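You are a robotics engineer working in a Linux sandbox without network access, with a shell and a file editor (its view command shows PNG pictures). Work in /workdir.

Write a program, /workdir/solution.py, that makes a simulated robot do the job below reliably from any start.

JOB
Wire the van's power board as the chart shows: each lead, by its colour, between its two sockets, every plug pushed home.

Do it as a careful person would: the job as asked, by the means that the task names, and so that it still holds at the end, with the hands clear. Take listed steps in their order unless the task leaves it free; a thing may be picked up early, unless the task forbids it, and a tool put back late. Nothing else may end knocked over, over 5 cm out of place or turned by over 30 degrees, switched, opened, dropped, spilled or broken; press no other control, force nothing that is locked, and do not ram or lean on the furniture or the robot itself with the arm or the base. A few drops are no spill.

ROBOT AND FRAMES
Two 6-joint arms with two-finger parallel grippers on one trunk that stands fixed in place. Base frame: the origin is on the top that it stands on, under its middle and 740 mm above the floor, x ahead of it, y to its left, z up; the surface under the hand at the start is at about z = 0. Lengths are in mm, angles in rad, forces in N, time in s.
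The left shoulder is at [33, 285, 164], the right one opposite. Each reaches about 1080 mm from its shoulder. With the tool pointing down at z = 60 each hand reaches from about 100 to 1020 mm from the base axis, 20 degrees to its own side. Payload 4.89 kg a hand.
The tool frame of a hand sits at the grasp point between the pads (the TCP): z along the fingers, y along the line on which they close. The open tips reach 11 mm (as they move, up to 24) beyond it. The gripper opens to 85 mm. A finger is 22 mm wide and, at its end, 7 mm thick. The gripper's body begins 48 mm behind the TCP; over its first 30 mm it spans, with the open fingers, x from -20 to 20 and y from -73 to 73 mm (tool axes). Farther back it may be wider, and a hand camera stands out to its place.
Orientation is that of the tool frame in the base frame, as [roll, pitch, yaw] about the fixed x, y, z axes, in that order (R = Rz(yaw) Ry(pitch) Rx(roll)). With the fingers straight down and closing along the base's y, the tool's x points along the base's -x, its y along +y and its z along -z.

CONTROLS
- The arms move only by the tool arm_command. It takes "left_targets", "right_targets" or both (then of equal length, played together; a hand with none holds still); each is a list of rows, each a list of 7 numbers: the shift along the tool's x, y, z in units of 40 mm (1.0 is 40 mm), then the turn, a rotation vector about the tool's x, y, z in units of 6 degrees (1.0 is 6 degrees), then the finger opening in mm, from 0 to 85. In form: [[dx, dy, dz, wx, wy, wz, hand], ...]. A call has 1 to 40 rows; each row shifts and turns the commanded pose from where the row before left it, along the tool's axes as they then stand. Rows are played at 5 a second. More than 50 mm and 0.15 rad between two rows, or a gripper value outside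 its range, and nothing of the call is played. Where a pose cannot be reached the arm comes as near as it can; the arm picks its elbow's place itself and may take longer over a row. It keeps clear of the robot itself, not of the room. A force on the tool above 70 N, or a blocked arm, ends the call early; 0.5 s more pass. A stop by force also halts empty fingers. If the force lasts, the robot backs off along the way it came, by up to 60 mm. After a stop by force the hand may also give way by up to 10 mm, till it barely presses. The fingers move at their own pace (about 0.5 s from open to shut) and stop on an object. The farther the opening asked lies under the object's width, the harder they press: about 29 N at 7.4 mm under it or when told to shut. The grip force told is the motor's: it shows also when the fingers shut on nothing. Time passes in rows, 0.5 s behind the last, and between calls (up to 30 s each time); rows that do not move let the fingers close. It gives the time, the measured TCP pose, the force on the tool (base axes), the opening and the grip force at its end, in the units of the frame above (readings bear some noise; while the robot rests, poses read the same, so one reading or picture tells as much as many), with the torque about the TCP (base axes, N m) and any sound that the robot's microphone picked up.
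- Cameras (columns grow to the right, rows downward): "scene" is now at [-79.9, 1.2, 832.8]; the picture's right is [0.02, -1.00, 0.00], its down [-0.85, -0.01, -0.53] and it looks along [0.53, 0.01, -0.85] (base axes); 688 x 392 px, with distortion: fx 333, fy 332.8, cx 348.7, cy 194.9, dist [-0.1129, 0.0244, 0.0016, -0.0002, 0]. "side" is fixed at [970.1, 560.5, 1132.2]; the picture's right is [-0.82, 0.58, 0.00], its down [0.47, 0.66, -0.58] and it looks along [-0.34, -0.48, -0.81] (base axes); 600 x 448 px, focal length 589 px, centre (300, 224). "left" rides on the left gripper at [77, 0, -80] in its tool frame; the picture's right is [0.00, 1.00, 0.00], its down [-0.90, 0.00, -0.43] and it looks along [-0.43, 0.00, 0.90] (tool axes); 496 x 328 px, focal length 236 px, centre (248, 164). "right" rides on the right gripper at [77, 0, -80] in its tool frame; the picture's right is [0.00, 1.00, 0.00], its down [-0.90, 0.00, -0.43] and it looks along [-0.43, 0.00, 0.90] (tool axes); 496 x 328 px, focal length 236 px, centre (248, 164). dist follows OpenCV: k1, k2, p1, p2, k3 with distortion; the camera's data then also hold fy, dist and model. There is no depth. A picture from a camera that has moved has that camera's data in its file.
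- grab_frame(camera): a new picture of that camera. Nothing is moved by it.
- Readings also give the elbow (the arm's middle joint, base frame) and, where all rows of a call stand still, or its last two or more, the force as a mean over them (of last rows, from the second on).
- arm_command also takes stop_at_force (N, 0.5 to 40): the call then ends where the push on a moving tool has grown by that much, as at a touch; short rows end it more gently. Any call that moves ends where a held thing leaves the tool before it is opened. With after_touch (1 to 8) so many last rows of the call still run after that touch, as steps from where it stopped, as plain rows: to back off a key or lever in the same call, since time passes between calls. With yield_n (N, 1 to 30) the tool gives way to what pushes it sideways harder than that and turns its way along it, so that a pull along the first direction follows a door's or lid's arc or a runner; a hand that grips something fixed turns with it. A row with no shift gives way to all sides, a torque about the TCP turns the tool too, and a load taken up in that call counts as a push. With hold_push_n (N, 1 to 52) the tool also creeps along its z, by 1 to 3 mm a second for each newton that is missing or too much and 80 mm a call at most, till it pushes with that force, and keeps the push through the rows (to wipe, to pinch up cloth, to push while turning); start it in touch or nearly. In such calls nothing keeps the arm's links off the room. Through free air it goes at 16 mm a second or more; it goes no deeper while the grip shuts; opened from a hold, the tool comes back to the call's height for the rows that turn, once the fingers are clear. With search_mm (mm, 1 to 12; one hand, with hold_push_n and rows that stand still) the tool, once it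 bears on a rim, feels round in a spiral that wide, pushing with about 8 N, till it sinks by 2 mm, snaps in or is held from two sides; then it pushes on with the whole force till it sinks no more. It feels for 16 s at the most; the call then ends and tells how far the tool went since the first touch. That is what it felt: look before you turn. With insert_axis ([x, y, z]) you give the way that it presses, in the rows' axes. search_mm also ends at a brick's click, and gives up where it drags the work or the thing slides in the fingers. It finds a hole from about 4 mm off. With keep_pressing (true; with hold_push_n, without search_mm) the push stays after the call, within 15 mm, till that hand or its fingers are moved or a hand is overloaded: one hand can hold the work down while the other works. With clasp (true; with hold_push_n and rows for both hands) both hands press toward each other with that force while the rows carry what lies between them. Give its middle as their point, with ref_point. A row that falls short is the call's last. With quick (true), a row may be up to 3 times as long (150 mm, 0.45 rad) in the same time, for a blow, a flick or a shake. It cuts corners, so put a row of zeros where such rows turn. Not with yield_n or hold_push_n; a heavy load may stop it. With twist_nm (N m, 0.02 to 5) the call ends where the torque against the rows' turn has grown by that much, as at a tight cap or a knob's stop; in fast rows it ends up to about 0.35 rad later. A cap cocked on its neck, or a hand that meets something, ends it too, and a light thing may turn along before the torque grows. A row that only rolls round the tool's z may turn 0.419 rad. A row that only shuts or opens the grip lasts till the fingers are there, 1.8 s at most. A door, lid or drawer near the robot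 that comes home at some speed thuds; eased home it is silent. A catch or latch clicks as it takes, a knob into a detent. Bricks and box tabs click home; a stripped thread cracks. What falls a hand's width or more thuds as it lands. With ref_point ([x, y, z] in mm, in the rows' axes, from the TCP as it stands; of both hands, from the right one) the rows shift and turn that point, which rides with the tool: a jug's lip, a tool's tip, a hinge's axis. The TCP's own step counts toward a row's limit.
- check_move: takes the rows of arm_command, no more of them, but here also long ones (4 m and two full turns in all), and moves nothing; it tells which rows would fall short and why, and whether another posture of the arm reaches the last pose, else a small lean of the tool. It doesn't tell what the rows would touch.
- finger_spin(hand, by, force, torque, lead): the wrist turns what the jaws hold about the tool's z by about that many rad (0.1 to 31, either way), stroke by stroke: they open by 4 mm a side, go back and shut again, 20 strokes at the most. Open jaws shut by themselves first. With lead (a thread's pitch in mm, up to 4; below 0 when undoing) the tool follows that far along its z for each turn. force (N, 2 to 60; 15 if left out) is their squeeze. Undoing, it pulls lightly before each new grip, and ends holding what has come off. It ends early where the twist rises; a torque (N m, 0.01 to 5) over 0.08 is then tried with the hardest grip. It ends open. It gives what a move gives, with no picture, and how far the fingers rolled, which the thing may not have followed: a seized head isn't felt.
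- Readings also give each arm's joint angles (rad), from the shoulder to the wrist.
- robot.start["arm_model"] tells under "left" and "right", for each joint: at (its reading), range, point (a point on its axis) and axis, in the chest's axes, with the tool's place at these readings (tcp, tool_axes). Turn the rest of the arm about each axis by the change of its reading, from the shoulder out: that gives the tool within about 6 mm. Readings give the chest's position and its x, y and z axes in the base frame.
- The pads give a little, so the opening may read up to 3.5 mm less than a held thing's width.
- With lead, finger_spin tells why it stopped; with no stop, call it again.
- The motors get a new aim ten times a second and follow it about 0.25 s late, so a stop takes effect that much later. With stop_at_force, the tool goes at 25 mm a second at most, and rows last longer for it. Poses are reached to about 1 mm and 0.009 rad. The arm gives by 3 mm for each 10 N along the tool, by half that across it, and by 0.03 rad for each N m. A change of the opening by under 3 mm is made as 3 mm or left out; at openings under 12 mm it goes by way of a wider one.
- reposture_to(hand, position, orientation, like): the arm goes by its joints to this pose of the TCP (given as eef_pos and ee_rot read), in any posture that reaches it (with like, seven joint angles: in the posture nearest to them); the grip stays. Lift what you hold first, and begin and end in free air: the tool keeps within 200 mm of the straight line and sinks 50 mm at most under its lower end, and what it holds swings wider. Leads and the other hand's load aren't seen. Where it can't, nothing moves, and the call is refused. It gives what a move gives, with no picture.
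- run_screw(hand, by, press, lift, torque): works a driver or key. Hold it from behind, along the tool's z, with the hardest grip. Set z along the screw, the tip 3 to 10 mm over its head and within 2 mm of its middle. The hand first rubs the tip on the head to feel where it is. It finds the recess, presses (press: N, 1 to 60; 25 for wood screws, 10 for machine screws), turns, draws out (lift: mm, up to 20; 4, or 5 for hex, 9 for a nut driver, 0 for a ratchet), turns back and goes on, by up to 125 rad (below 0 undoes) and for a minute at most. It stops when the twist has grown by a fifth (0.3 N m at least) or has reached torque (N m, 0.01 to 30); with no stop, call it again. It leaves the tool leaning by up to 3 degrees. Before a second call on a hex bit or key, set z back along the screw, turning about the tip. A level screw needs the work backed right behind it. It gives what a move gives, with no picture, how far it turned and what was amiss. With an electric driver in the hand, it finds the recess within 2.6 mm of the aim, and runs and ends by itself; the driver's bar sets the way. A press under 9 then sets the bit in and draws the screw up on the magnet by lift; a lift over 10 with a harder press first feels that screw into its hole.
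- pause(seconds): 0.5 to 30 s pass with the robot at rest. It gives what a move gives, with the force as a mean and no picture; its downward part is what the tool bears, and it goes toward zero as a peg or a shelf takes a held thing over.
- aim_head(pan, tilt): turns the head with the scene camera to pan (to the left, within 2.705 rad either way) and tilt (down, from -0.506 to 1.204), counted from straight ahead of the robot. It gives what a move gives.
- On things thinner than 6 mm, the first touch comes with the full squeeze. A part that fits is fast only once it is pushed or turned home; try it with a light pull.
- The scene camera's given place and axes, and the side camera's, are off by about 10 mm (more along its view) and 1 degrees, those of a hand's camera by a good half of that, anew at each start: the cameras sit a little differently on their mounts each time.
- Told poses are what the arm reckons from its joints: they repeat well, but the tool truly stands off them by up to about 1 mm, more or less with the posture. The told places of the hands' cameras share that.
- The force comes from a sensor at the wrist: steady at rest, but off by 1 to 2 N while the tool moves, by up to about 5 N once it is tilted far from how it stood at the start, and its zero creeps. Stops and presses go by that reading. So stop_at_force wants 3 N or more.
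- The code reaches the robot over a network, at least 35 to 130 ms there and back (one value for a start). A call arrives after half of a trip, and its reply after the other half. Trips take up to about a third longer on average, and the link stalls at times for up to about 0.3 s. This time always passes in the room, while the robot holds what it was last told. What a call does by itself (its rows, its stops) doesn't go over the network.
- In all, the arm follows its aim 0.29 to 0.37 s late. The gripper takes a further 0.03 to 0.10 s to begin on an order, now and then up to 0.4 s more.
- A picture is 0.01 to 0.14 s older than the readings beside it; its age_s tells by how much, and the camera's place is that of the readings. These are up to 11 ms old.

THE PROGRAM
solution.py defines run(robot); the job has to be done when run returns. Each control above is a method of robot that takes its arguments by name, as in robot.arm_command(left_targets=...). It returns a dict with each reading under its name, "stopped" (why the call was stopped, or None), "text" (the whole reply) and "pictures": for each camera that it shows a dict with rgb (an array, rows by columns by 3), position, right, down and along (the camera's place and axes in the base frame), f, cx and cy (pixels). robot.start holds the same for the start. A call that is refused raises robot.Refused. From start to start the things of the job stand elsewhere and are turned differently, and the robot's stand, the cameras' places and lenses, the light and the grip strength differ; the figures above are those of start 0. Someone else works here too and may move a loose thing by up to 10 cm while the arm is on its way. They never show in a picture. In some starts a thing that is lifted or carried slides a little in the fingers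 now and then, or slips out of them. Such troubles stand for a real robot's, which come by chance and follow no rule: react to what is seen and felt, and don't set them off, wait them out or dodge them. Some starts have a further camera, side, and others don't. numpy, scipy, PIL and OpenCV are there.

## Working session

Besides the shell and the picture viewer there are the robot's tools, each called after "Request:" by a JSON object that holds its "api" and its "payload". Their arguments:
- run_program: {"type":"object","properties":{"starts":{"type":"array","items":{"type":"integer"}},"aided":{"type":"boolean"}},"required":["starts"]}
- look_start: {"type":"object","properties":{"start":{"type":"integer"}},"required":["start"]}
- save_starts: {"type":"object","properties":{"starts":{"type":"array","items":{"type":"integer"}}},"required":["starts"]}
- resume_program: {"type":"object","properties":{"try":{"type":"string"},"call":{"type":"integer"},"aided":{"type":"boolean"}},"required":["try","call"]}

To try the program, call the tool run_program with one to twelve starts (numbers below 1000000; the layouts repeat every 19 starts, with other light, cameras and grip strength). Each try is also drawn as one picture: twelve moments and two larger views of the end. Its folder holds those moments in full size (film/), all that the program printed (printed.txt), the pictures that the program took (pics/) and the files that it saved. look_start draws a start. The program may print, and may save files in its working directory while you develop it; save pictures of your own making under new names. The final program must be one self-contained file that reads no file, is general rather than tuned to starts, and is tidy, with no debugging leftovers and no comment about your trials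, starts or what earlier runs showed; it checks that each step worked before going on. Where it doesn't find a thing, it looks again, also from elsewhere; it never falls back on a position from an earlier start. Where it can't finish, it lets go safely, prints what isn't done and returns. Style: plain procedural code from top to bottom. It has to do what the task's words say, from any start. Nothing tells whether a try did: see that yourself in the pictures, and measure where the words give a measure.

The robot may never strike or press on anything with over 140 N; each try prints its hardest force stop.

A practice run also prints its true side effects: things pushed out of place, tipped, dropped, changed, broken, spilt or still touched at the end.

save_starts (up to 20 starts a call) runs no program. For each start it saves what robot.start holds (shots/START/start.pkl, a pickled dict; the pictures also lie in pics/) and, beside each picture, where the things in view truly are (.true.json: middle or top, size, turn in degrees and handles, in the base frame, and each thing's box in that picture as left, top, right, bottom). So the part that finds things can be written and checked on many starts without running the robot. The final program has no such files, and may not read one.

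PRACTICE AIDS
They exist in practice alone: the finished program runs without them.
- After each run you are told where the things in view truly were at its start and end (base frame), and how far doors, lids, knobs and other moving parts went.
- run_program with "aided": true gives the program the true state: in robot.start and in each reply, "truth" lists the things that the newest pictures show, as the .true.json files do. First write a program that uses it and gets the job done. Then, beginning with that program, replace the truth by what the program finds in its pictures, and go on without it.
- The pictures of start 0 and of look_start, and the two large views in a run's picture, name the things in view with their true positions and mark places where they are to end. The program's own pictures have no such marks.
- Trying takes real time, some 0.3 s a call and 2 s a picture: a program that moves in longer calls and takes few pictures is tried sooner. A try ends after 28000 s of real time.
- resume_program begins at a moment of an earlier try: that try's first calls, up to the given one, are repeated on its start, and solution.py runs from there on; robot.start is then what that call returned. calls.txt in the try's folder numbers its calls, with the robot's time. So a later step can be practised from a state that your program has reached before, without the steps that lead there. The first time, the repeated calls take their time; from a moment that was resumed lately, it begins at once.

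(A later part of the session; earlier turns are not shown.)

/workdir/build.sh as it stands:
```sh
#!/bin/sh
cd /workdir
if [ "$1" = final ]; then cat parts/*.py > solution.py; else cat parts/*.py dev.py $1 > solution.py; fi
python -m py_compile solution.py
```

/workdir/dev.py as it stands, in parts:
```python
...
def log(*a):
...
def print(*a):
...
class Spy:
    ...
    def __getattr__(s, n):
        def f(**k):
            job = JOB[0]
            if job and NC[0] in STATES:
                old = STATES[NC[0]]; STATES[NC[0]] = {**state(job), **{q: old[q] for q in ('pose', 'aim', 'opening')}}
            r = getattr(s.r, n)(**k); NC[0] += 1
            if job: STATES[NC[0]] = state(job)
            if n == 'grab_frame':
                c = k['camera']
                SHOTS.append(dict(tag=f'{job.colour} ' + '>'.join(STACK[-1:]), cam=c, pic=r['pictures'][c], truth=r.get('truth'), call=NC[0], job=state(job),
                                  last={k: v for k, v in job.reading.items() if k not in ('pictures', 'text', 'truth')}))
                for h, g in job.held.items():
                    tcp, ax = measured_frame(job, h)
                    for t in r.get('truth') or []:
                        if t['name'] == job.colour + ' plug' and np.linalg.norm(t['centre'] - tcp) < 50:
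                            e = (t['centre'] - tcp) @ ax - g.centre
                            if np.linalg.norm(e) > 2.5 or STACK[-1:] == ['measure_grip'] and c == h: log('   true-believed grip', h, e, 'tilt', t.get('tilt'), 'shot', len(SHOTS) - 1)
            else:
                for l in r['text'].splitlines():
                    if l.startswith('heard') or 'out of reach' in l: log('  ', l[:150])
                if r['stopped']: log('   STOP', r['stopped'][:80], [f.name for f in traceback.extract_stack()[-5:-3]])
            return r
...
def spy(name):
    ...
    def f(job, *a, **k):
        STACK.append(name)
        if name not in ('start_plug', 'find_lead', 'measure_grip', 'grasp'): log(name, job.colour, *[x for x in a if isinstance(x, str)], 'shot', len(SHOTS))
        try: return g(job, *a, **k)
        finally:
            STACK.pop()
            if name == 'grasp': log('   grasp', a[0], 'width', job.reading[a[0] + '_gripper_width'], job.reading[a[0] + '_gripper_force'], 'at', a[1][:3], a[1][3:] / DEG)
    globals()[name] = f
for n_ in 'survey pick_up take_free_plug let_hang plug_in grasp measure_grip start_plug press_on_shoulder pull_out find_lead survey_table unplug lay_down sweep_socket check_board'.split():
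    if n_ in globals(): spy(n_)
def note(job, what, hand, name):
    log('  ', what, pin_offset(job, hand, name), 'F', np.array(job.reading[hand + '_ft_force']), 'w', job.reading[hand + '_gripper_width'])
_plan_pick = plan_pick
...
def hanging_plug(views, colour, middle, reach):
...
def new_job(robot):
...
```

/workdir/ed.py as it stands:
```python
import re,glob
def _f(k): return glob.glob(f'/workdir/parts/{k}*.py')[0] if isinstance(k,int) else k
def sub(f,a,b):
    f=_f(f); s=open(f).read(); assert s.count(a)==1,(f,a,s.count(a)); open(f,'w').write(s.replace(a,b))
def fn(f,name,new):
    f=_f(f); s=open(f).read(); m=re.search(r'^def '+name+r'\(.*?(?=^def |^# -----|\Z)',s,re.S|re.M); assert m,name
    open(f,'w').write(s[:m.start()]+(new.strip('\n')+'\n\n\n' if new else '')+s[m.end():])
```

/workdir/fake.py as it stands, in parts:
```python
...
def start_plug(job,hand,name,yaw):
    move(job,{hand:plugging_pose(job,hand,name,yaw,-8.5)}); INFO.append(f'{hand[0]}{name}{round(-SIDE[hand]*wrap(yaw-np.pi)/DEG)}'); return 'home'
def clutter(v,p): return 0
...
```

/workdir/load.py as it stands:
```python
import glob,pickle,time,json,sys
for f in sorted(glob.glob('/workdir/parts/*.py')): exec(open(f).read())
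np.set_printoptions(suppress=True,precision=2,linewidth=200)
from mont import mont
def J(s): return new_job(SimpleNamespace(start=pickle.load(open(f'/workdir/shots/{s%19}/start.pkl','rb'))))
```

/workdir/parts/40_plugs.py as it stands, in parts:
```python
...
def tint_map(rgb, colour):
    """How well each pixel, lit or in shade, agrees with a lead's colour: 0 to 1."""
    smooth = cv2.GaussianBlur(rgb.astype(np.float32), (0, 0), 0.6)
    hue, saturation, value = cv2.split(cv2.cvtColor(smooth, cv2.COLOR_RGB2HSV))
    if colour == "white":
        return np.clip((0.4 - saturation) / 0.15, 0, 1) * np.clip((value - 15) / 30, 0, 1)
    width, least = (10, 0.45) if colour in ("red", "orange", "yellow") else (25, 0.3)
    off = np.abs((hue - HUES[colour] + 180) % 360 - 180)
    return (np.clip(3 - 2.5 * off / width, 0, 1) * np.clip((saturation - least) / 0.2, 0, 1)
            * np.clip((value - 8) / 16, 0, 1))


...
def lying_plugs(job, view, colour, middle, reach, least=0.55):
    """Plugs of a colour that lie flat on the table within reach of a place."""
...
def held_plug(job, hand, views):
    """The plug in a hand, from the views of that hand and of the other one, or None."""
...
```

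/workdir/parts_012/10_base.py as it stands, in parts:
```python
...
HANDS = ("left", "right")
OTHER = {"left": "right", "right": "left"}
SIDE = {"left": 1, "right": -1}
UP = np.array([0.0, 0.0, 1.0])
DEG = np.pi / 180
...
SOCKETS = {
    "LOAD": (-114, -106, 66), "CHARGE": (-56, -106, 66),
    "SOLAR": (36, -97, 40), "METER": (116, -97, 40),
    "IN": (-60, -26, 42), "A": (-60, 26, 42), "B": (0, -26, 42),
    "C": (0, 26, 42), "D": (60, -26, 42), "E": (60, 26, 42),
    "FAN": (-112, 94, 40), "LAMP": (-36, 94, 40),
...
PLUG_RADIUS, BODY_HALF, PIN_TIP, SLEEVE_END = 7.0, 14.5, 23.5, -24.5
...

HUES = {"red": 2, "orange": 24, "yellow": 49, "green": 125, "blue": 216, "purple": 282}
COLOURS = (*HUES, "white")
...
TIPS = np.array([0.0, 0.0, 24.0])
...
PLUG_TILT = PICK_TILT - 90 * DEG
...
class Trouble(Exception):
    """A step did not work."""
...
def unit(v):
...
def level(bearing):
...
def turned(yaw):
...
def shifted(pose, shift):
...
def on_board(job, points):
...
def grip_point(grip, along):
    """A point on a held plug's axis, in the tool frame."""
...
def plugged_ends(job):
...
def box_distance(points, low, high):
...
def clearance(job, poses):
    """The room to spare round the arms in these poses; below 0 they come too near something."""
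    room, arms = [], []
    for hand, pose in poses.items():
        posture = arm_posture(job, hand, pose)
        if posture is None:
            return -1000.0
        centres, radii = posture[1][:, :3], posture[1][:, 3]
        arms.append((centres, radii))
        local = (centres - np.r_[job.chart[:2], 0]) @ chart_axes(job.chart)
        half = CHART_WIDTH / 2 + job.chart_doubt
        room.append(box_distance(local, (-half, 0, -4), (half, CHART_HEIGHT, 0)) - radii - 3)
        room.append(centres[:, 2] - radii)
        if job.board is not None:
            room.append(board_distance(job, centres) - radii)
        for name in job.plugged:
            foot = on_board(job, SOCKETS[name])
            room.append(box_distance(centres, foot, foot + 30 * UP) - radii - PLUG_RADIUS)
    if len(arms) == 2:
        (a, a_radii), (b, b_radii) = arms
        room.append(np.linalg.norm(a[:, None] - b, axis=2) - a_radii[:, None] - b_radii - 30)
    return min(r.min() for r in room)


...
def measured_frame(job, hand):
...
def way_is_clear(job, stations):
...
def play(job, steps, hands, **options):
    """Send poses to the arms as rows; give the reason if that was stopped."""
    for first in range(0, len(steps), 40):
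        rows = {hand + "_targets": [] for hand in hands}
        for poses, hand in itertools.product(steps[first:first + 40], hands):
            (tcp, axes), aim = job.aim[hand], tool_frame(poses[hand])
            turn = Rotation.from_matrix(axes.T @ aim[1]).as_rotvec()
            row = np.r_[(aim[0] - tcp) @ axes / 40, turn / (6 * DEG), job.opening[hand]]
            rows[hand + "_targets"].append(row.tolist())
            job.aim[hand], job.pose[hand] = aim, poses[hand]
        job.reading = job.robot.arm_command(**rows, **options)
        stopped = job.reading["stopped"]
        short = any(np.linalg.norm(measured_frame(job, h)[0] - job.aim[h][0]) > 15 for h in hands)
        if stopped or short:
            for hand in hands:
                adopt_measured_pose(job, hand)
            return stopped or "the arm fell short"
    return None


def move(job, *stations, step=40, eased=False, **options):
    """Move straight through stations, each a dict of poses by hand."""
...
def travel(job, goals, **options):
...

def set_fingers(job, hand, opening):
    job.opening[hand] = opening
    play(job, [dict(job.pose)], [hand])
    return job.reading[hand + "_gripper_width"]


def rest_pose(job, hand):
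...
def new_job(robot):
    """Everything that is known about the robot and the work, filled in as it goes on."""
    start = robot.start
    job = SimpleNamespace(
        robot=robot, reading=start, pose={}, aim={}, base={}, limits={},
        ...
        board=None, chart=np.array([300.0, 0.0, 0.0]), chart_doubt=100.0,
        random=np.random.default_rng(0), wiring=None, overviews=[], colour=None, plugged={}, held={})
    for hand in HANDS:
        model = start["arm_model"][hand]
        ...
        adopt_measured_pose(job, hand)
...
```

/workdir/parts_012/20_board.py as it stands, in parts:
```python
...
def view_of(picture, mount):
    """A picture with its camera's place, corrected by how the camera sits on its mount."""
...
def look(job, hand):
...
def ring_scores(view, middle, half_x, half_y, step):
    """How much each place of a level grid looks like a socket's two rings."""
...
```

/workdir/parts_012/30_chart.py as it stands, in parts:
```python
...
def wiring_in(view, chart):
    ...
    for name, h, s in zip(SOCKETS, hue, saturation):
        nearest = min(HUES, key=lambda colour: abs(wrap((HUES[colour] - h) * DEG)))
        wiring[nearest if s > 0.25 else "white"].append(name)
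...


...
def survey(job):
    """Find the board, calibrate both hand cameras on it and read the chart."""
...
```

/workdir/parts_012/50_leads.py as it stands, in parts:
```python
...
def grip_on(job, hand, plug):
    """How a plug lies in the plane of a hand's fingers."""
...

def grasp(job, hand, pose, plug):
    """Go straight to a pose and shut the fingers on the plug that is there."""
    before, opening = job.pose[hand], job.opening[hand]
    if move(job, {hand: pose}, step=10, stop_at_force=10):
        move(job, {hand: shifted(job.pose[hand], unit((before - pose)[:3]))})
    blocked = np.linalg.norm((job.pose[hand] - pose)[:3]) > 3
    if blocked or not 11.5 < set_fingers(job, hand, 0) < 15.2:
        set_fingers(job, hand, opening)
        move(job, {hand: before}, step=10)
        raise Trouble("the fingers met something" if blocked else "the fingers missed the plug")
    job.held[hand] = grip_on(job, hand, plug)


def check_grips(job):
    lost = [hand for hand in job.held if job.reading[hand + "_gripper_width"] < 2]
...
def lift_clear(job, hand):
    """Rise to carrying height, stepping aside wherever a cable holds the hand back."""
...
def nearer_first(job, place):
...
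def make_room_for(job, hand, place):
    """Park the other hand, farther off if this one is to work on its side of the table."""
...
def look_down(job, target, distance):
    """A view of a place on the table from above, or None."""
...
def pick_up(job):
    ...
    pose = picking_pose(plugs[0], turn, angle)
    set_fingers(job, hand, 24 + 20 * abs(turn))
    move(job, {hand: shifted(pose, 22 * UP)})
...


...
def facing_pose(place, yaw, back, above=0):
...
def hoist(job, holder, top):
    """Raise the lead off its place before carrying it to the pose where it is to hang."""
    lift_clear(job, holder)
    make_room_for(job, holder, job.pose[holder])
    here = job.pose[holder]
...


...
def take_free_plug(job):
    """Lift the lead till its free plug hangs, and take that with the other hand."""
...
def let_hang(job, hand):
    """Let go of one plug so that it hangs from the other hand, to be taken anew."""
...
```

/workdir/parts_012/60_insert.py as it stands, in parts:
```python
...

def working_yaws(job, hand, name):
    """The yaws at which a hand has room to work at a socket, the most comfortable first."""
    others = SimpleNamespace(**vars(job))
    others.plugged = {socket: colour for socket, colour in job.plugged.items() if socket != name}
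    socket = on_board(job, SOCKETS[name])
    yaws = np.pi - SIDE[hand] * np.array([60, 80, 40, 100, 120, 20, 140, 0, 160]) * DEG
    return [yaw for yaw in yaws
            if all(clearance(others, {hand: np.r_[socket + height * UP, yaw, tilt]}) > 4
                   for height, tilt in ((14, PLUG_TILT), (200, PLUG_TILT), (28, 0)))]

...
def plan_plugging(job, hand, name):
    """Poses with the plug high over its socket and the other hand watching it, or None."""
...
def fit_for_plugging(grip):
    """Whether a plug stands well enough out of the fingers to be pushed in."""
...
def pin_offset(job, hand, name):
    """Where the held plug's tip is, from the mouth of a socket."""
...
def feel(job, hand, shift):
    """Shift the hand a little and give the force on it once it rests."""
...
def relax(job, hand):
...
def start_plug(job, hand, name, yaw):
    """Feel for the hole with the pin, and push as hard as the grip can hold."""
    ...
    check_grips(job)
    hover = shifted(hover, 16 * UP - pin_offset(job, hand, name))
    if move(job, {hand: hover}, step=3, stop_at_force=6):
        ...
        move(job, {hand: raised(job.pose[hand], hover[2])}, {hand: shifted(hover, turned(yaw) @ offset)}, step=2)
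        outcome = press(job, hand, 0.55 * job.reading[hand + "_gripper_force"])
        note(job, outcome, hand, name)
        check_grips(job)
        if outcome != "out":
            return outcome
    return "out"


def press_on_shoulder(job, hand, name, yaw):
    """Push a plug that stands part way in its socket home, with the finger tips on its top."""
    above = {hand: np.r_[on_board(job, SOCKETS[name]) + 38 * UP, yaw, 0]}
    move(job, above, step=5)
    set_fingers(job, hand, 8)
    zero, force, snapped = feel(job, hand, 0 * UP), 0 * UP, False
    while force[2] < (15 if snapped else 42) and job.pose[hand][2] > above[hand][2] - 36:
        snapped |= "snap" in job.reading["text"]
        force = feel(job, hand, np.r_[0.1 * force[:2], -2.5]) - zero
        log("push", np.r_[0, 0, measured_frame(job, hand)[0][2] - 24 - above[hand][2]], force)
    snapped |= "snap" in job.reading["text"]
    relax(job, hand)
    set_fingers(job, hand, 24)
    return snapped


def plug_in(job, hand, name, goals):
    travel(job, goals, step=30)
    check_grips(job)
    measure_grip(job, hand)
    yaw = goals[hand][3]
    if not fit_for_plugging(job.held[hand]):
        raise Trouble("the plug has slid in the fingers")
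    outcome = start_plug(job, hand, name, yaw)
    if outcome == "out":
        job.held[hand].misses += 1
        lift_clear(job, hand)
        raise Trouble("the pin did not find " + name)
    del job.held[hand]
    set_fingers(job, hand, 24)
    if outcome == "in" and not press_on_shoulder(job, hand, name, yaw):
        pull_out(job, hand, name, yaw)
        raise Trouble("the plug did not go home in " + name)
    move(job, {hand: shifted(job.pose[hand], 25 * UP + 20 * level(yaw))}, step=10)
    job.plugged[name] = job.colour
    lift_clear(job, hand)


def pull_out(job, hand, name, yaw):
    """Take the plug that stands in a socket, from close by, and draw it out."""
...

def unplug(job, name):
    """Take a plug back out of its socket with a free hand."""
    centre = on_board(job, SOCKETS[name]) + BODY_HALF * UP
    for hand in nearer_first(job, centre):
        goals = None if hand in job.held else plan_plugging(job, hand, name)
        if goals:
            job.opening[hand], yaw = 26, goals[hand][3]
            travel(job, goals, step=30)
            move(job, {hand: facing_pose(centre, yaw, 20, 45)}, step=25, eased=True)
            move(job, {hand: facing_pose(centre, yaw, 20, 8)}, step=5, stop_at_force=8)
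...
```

```bash
cd /workdir && python - <<'E'
exec(open('/workdir/ed.py').read())
sub(10,'HUES = {"red": 2, "orange": 24, "yellow": 49, "green": 125, "blue": 216, "purple": 282}',
 '''# The middle of each colour's range of hues and half its width, in degrees.
HUES = {"red": (-1, 12), "orange": (25, 14), "yellow": (54, 14),
        "green": (125, 28), "blue": (216, 25), "purple": (282, 28)}''')
sub(30,'HUES[colour] - h','HUES[colour][0] - h')
sub(40,'''    width, least = (10, 0.45) if colour in ("red", "orange", "yellow") else (25, 0.3)
    off = np.abs((hue - HUES[colour] + 180) % 360 - 180)
    return (np.clip(3 - 2.5 * off / width, 0, 1) * np.clip((saturation - least) / 0.2, 0, 1)''',
'''    (middle, width), least = HUES[colour], 0.45 if colour in ("red", "orange", "yellow") else 0.3
    off = np.abs((hue - middle + 180) % 360 - 180)
    return (np.clip(4 - 3.5 * off / width, 0, 1) * np.clip((saturation - least) / 0.2, 0, 1)''')
sub(10,'''        for name in job.plugged:
            foot = on_board(job, SOCKETS[name])
            room.append(box_distance(centres, foot, foot + 30 * UP) - radii - PLUG_RADIUS)''',
'''        for name in job.plugged:
            foot = on_board(job, SOCKETS[name])
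            between_fingers = np.linalg.norm(foot[:2] - pose[:2]) < 12
            if not between_fingers:
                room.append(box_distance(centres, foot, foot + 30 * UP) - radii - PLUG_RADIUS)''')
sub(10,'''        stopped = job.reading["stopped"]
''','''        job.snapped |= "snap" in job.reading["text"]
        stopped = job.reading["stopped"]
''')
sub(10,'overviews=[], colour=None, plugged={}, held={})','overviews=[],\n        colour=None, plugged={}, held={}, snapped=False)')
sub(50,'''        set_fingers(job, hand, opening)
        move(job, {hand: before}, step=10)''','''        set_fingers(job, hand, opening + 18)
        move(job, {hand: before}, step=10)''')
fn(50,'grasp','''
def grasp(job, hand, pose, plug):
    """Go straight to a pose and take the plug there, or else nudge aside what is in the way."""
    before, opening = job.pose[hand], job.opening[hand]
    touched = move(job, {hand: pose}, step=10, stop_at_force=10)
    blocked = np.linalg.norm((job.pose[hand] - pose)[:3]) > 3
    if touched and not blocked:
        move(job, {hand: shifted(job.pose[hand], unit((before - pose)[:3]))})
    if blocked or not 11.5 < set_fingers(job, hand, 0) < 15.2:
        set_fingers(job, hand, opening + 18)
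        move(job, {hand: before}, step=10)
        raise Trouble("the fingers met something" if blocked else "the fingers missed the plug")
    job.held[hand] = grip_on(job, hand, plug)
''')
sub(50,'set_fingers(job, hand, 24 + 20 * abs(turn))','set_fingers(job, hand, (24 if plug.clutter < 0.05 else 19) + 20 * abs(turn))')
fn(60,'working_yaws','''
def working_yaws(job, hand, name):
    """The yaws at which a hand has room to work at a socket, the most comfortable first."""
    socket = on_board(job, SOCKETS[name])
    yaws = np.pi - SIDE[hand] * np.array([60, 80, 40, 100, 120, 20, 140, 0, 160]) * DEG
    return [yaw for yaw in yaws
            if all(clearance(job, {hand: np.r_[socket + height * UP, yaw, tilt]}) > 4
                   for height, tilt in ((14, PLUG_TILT), (200, PLUG_TILT), (28, 0)))]
''')
fn(60,'measure_grip','''
def beyond(change, doubt):
    """The part of a measured change that is more than the measure's doubt."""
    return change * (1 - doubt / max(np.linalg.norm(change), doubt))


def measure_grip(job, hand):
    """Look how the plug sits in the fingers, in case it has slid."""
    plug = held_plug(job, hand, [look(job, hand), look(job, OTHER[hand])])
    if plug is None:
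        return
    grip, seen = job.held[hand], grip_on(job, hand, plug)
    pin = grip_point(grip, PIN_TIP)
    log("   seen-believed", seen.centre - grip.centre, "pin", grip_point(seen, PIN_TIP) - pin, "angle %.0f>%.0f" % (grip.angle / DEG, seen.angle / DEG), plug.scores * 100)
    pin += beyond(grip_point(seen, PIN_TIP) - pin, 1.5)
    grip.angle += beyond(seen.angle - grip.angle, 6 * DEG)
    grip.centre = grip.centre + pin - grip_point(grip, PIN_TIP)
''')
fn(60,'pin_offset','''
def offset_from(job, hand, tool_point, name):
    """Where a point of the tool frame is, from the mouth of a socket."""
    tcp, axes = measured_frame(job, hand)
    return tcp + axes @ tool_point - on_board(job, SOCKETS[name])
''')
sub(60,'pin_offset(job, hand, name))','offset_from(job, hand, grip_point(job.held[hand], PIN_TIP), name))')
fn(60,'press','''
def wiggle(job, hand):
    """Sway the hand to all sides, to free a plug that is wedged aslant."""
    pose = job.pose[hand]
    sways = [(4, 0, 0), (-3, 0, 0), (0, 0, 0), (0, 2.5, 0), (0, -2.5, 0), (0, 0, 0)]
    move(job, *({hand: shifted(pose, turned(pose[3]) @ sway)} for sway in sways), step=1.3)


def press(job, hand, limit):
    """Push down by small steps, giving way sideways; tell whether the pin went into the hole."""
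    zero, force, heights, job.snapped = feel(job, hand, 0 * UP), 0 * UP, [], False
    for _ in range(30):
        seated = job.snapped
        force = feel(job, hand, np.r_[0.15 * force[:2], -1.6]) - zero
        log("push", np.r_[0, 0, measured_frame(job, hand)[0][2] - (heights or [measured_frame(job, hand)[0][2]])[0]], force)
        if force[2] > 2:
            heights.append(measured_frame(job, hand)[0][2])
        sunk = heights[0] - heights[-1] if heights else 0
        if force[2] > (11 if seated or sunk < 0.6 else limit):
            break
    relax(job, hand)
    return job.snapped or sunk > 1.5
''')
sub(60,'''        outcome = press(job, hand, 0.55 * job.reading[hand + "_gripper_force"])
        note(job, outcome, hand, name)
        check_grips(job)
        if outcome != "out":
            return outcome
    return "out"
''','''        entered = press(job, hand, 0.65 * job.reading[hand + "_gripper_force"])
        note(job, "in" if entered else "out", hand, name)
        if entered:
            return True
        check_grips(job)
    return False
''')
fn(60,'press_on_shoulder','''
def press_on_shoulder(job, hand, name, yaw):
    """Push a plug that stands part way in its socket home, with the finger tips on its top."""
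    above = np.r_[on_board(job, SOCKETS[name]) + 39 * UP, yaw, 0]
    move(job, {hand: above}, step=4)
    set_fingers(job, hand, 8)
    zero, force = feel(job, hand, 0 * UP), 0 * UP
    while not job.snapped and force[2] < 45 and job.pose[hand][2] > above[2] - 38:
        force = feel(job, hand, np.r_[-0.7 * offset_from(job, hand, TIPS, name)[:2] + 0.05 * force[:2], -2.5]) - zero
        log("push", offset_from(job, hand, TIPS, name) - (0, 0, 38), force)
        if force[2] > 20 and not job.snapped:
            wiggle(job, hand)
    for _ in range(2):
        force = feel(job, hand, np.r_[0.25 * force[:2], 0]) - zero
        log("push", offset_from(job, hand, TIPS, name) - (0, 0, 38), force)
    relax(job, hand)
    set_fingers(job, hand, 24)
''')
fn(60,'plug_in','''
def plug_in(job, hand, name, goals):
    travel(job, goals, step=30)
    check_grips(job)
    measure_grip(job, hand)
    yaw = goals[hand][3]
    if not fit_for_plugging(job.held[hand]):
        raise Trouble("the plug has slid in the fingers")
    if not start_plug(job, hand, name, yaw):
        job.held[hand].misses += 1
        raise Trouble("the pin did not find " + name)
    del job.held[hand]
    job.plugged[name] = job.colour
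    set_fingers(job, hand, 24)
    if not job.snapped:
        press_on_shoulder(job, hand, name, yaw)
    if not job.snapped:
        job.loose.add(name)
    move(job, {hand: shifted(job.pose[hand], 25 * UP + 20 * level(yaw))}, step=10)
    lift_clear(job, hand)
    if name in job.loose:
        raise Trouble("the plug did not go home in " + name)
''')
sub(10,'held={}, snapped=False)','loose=set(), held={}, snapped=False)')
fn(60,'pull_out','''
def pull_out(job, hand, name, goals):
    """Take the plug that stands in a socket and draw it out."""
    plug = SimpleNamespace(centre=on_board(job, SOCKETS[name]) + BODY_HALF * UP, axis=-UP)
    job.opening[hand], yaw = 26, goals[hand][3]
    travel(job, goals, step=30)
    move(job, {hand: facing_pose(plug.centre, yaw, 20, 45)}, step=25, eased=True)
    move(job, {hand: facing_pose(plug.centre, yaw, 20, 8)}, step=5, stop_at_force=8)
    grasp(job, hand, facing_pose(plug.centre, yaw, -3), plug)
    del job.plugged[name]
    job.loose.discard(name)
    zero, force = feel(job, hand, 0 * UP), 0 * UP
    while job.pose[hand][2] < plug.centre[2] + 25:
        force = feel(job, hand, np.r_[0.15 * force[:2], 2.5]) - zero
        log("push", offset_from(job, hand, TIPS, name) - (0, 0, 14.5), force)
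    lift_clear(job, hand)
''')
fn(60,'unplug','''
def unplug(job, name):
    """Take a plug back out of its socket with a free hand."""
    for hand in nearer_first(job, on_board(job, SOCKETS[name])):
        goals = None if hand in job.held else plan_plugging(job, hand, name)
        if goals:
            return pull_out(job, hand, name, goals)
    raise Trouble("there is no room at " + name)
''')
sub('dev.py','pin_offset(job, hand, name)','offset_from(job, hand, grip_point(job.held[hand], PIN_TIP), name)')
E
cat > reg.py <<'E'
# regression of lying/hanging detection on saved shots
exec(open('load.py').read())
bad=[];n=0;SC={};HS={};T=[]
for d in sorted(glob.glob(sys.argv[1])):
  S=pickle.load(open(d+'/shots.pkl','rb'));i=0
  while i<len(S):
    s=S[i];job=SimpleNamespace(**s['job'])
    V=lambda k:view_of(S[k]['pic'],job.mount[S[k]['cam']])
    if s['tag'].endswith('find_lead'):
        v=V(i);mid=v.position+v.axes@(0,-.17,1)*v.position[2]/-(v.axes@(0,-.17,1))[2];P=lying_plugs(job,v,job.colour,mid,130);n+=1
        SC.setdefault(job.colour,[]).extend(p.score for p in P)
        tr=[t['centre'] for t in s['truth'] or [] if t['name']==job.colour+' plug']
        if len(P)!=2 or (tr and max(min(np.linalg.norm(p.centre-t) for t in tr) for p in P)>2.5): bad.append((d[5:],i,job.colour,[(p.centre[:2],round(p.score,2)) for p in P],tr))
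    if s['tag'].endswith('take_free_plug') and i+2<len(S) and S[i+2]['tag']==s['tag']:
        p=S[i+2]['job']['pose'][s['cam']]; spot=p[:3]-25*level(p[3])
        t=time.time();a=hanging_plug([V(i),V(i+1)],job.colour,spot,70);T.append(time.time()-t)
        b=hanging_plug([V(i),V(i+1),V(i+2)],job.colour,a.centre,6) if a else None
        if not b or np.linalg.norm(b.centre-spot)>3: bad.append((d[5:],i,job.colour,'hang',b and b.centre-spot))
        else: HS.setdefault(job.colour,[]).append(b.scores.min())
        i+=2
    i+=1
print(n,{c:round(float(min(v)),2) for c,v in SC.items()},{c:round(float(min(v)),2) for c,v in HS.items()},'max t',max(T));print(*bad,sep='\n')
E
python reg.py 'runs/012*'
```

```text
34 {'purple': 0.74, 'green': 0.77, 'blue': 0.71, 'yellow': 0.79, 'orange': 0.74, 'white': 0.71, 'red': 0.8} {'purple': 0.68, 'green': 0.57, 'blue': 0.55, 'yellow': 0.7, 'orange': 0.69, 'white': 0.48, 'red': 0.71} max t 4.1867592334747314
```

```bash
cd /workdir && cat > parts/70_run.py <<'E'
# ---------------------------------------------------------------- the job

def plug_next(job, free):
    """Plug a held plug into a free socket, leaving the other hand one that it can reach."""
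    pairs = list(itertools.product(job.held, free))
    middle = np.mean([SOCKETS[name][1] for name in free])
    pairs.sort(key=lambda pair: (SIDE[pair[0]] * (SOCKETS[pair[1]][1] - middle) < 0, abs(SOCKETS[pair[1]][1])))
    for hand, name in pairs:
        if all(working_yaws(job, OTHER[hand], other) for other in free if other != name):
            goals = plan_plugging(job, hand, name)
            if goals:
                return plug_in(job, hand, name, goals)
    for grip in job.held.values():
        grip.misses += 1
    raise Trouble("there is no room at " + " or ".join(free))


def next_step(job):
    """Do the one thing that brings the lead in hand nearer to being wired."""
    for hand in HANDS:
        lift_clear(job, hand)
    check_grips(job)
    ends = job.wiring[job.colour]
    free = [name for name in ends if name not in job.plugged]
    loose = [name for name in ends if name in job.loose]
    askew = [hand for hand, grip in job.held.items() if not fit_for_plugging(grip)]
    if loose:
        unplug(job, loose[0])
    elif len(job.held) == len(free) and not askew:
        plug_next(job, free)
    elif len(job.held) == 2:
        let_hang(job, askew[0])
    elif len(free) == 1:
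        unplug(job, *plugged_ends(job))
    elif job.held:
        take_free_plug(job)
    else:
        pick_up(job)


def is_wired(job, colour):
    return all(name in job.plugged and name not in job.loose for name in job.wiring[colour])


def let_go(job):
    """Lower what the hands hold as far as there is room, and open them there."""
    while job.held:
        lower = {hand: shifted(job.pose[hand], -20 * UP) for hand in job.held}
        if not way_is_clear(job, [lower]) or move(job, lower, step=4, stop_at_force=5):
            job.held = {}
            for hand in lower:
                set_fingers(job, hand, 30)


def wire_lead(job, colour):
    """Wire one lead; after too many setbacks, leave it for later."""
    job.colour, setbacks = colour, 0
    while not is_wired(job, colour) and setbacks < (14 if job.held else 6):
        try:
            next_step(job)
        except Trouble as trouble:
            print(f"{colour} lead: {trouble}")
            setbacks += 1
    let_go(job)


def check_board(job):
    """Strike the sockets that show empty from the list of plugged ones."""
    for hand in HANDS:
        lift_clear(job, hand)
    view = look_down(job, on_board(job, (0, 0, 40)), 350)
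    for name in list(job.plugged) if view else ():
        if ring_scores(view, on_board(job, SOCKETS[name]), 2, 2, 0.25).max() > 0.6:
            print(f"{job.plugged.pop(name)} lead: it has come out of {name}")


def run(robot):
    job = new_job(robot)
    try:
        survey(job)
        far_first = sorted(COLOURS, key=lambda c: -sum(SOCKETS[name][0] for name in job.wiring[c]))
        for _ in range(3):
            for colour in far_first:
                wire_lead(job, colour)
            check_board(job)
            if all(is_wired(job, colour) for colour in COLOURS):
                break
        for hand in HANDS:
            travel(job, {hand: rest_pose(job, hand)})
    except Trouble as trouble:
        print(f"Stopped: {trouble}")
    missing = [colour for colour in COLOURS if not job.wiring or not is_wired(job, colour)]
    print("Not wired: " + ", ".join(missing) if missing else "All leads are wired.")
E
python - <<'E'
exec(open('/workdir/ed.py').read())
sub(50,'''    lift_clear(job, holder)
    make_room_for(job, holder''','''    make_room_for(job, holder''')
sub(60,'''    lift_clear(job, hand)
    if name in job.loose:''','''    if name in job.loose:''')
sub(60,'''force)
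    lift_clear(job, hand)
''','''force)
''')
E
cat > t1.py <<'E'
exec(open('load.py').read())
for d in sorted(glob.glob('runs/012*')):
    S=pickle.load(open(d+'/shots.pkl','rb'));s=S[0];job=SimpleNamespace(**S[-1]['job']);v=view_of(s['pic'],job.mount[s['cam']])
    print(np.sort([round(float(ring_scores(v,on_board(job,p),2,2,.25).max()),2) for p in SOCKETS.values()]))
E
python t1.py; sed -i "s/return 'home'/job.snapped=True; return True/" fake.py; sed -i '1i\\' dev.py; timeout 500 python fake.py 4 5
```

```text
[0.43 0.47 0.47 0.55 0.67 0.68 0.69 0.71 0.71 0.73 0.73 0.74 0.75 0.78]
[0.23 0.35 0.4  0.45 0.61 0.63 0.65 0.66 0.67 0.68 0.71 0.72 0.74 0.74]
[0.38 0.4  0.42 0.52 0.65 0.67 0.69 0.69 0.7  0.7  0.73 0.74 0.77 0.78]
[0.43 0.47 0.52 0.59 0.68 0.7  0.71 0.75 0.75 0.76 0.79 0.79 0.79 0.81]
[0.5  0.53 0.58 0.61 0.61 0.62 0.64 0.66 0.67 0.67 0.69 0.74 0.74 0.8 ]
[0.5  0.51 0.54 0.59 0.68 0.71 0.73 0.74 0.74 0.75 0.77 0.79 0.8  0.82]
[0.46 0.46 0.47 0.61 0.67 0.68 0.71 0.74 0.75 0.77 0.78 0.78 0.8  0.8 ]
4 50.0 pu:l60[lE60, rMETER60] gr:r30[rC60, lPHONE60] bl:r30[rD60, lPUMP60] ye:l0[lSOLAR60, rCHARGE60] or:r0[rA60, lLAMP60] wh:l60[rB60, lFAN60] re:l60[lIN60, rLOAD80] sim 537 231 cpu 9
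5 50.0 pu:l60[lE60, rMETER60] gr:r30[rC60, lPHONE60] bl:r30[rD60, lPUMP60] ye:l60[lSOLAR60, rCHARGE60] or:r0[rA60, lLAMP60] wh:l60[rB60, lFAN60] re:l60[lIN60, rLOAD80] sim 523 222 cpu 9
```

```bash
cd /workdir && python - <<'E'
exec(open('/workdir/ed.py').read())
fn(70,'wire_lead','''
def wire_lead(job, colour):
    """Wire one lead; after too many setbacks, leave it for later."""
    job.colour, setbacks = colour, 0
    for _ in range(36):
        if is_wired(job, colour) or (setbacks > 5 and not job.held):
            break
        try:
            next_step(job)
        except Trouble as trouble:
            print(f"{colour} lead: {trouble}")
            setbacks += 1
    let_go(job)
''')
fn(70,'check_board','''
def check_board(job):
    """Strike the sockets that show empty from the list of plugged ones."""
    for hand in HANDS:
        lift_clear(job, hand)
    for side in (1, -1):
        view = look_down(job, on_board(job, (0, 60 * side, 40)), 330)
        for name in list(job.plugged) if view else ():
            if ring_scores(view, on_board(job, SOCKETS[name]), 2, 2, 0.25).max() > 0.6:
                print(f"{job.plugged.pop(name)} lead: it has come out of {name}")
''')
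sub('dev.py',"        try: return g(job, *a, **k)\n","        if name == 'grasp': e0 = measured_frame(job, a[0])[0] - job.aim[a[0]][0]\n        try: return g(job, *a, **k)\n")
sub('dev.py',"a[1][3:] / DEG)","a[1][3:] / DEG, 'err', e0, measured_frame(job, a[0])[0] - job.aim[a[0]][0])")
E
./build.sh
```

```text
(no output)
```

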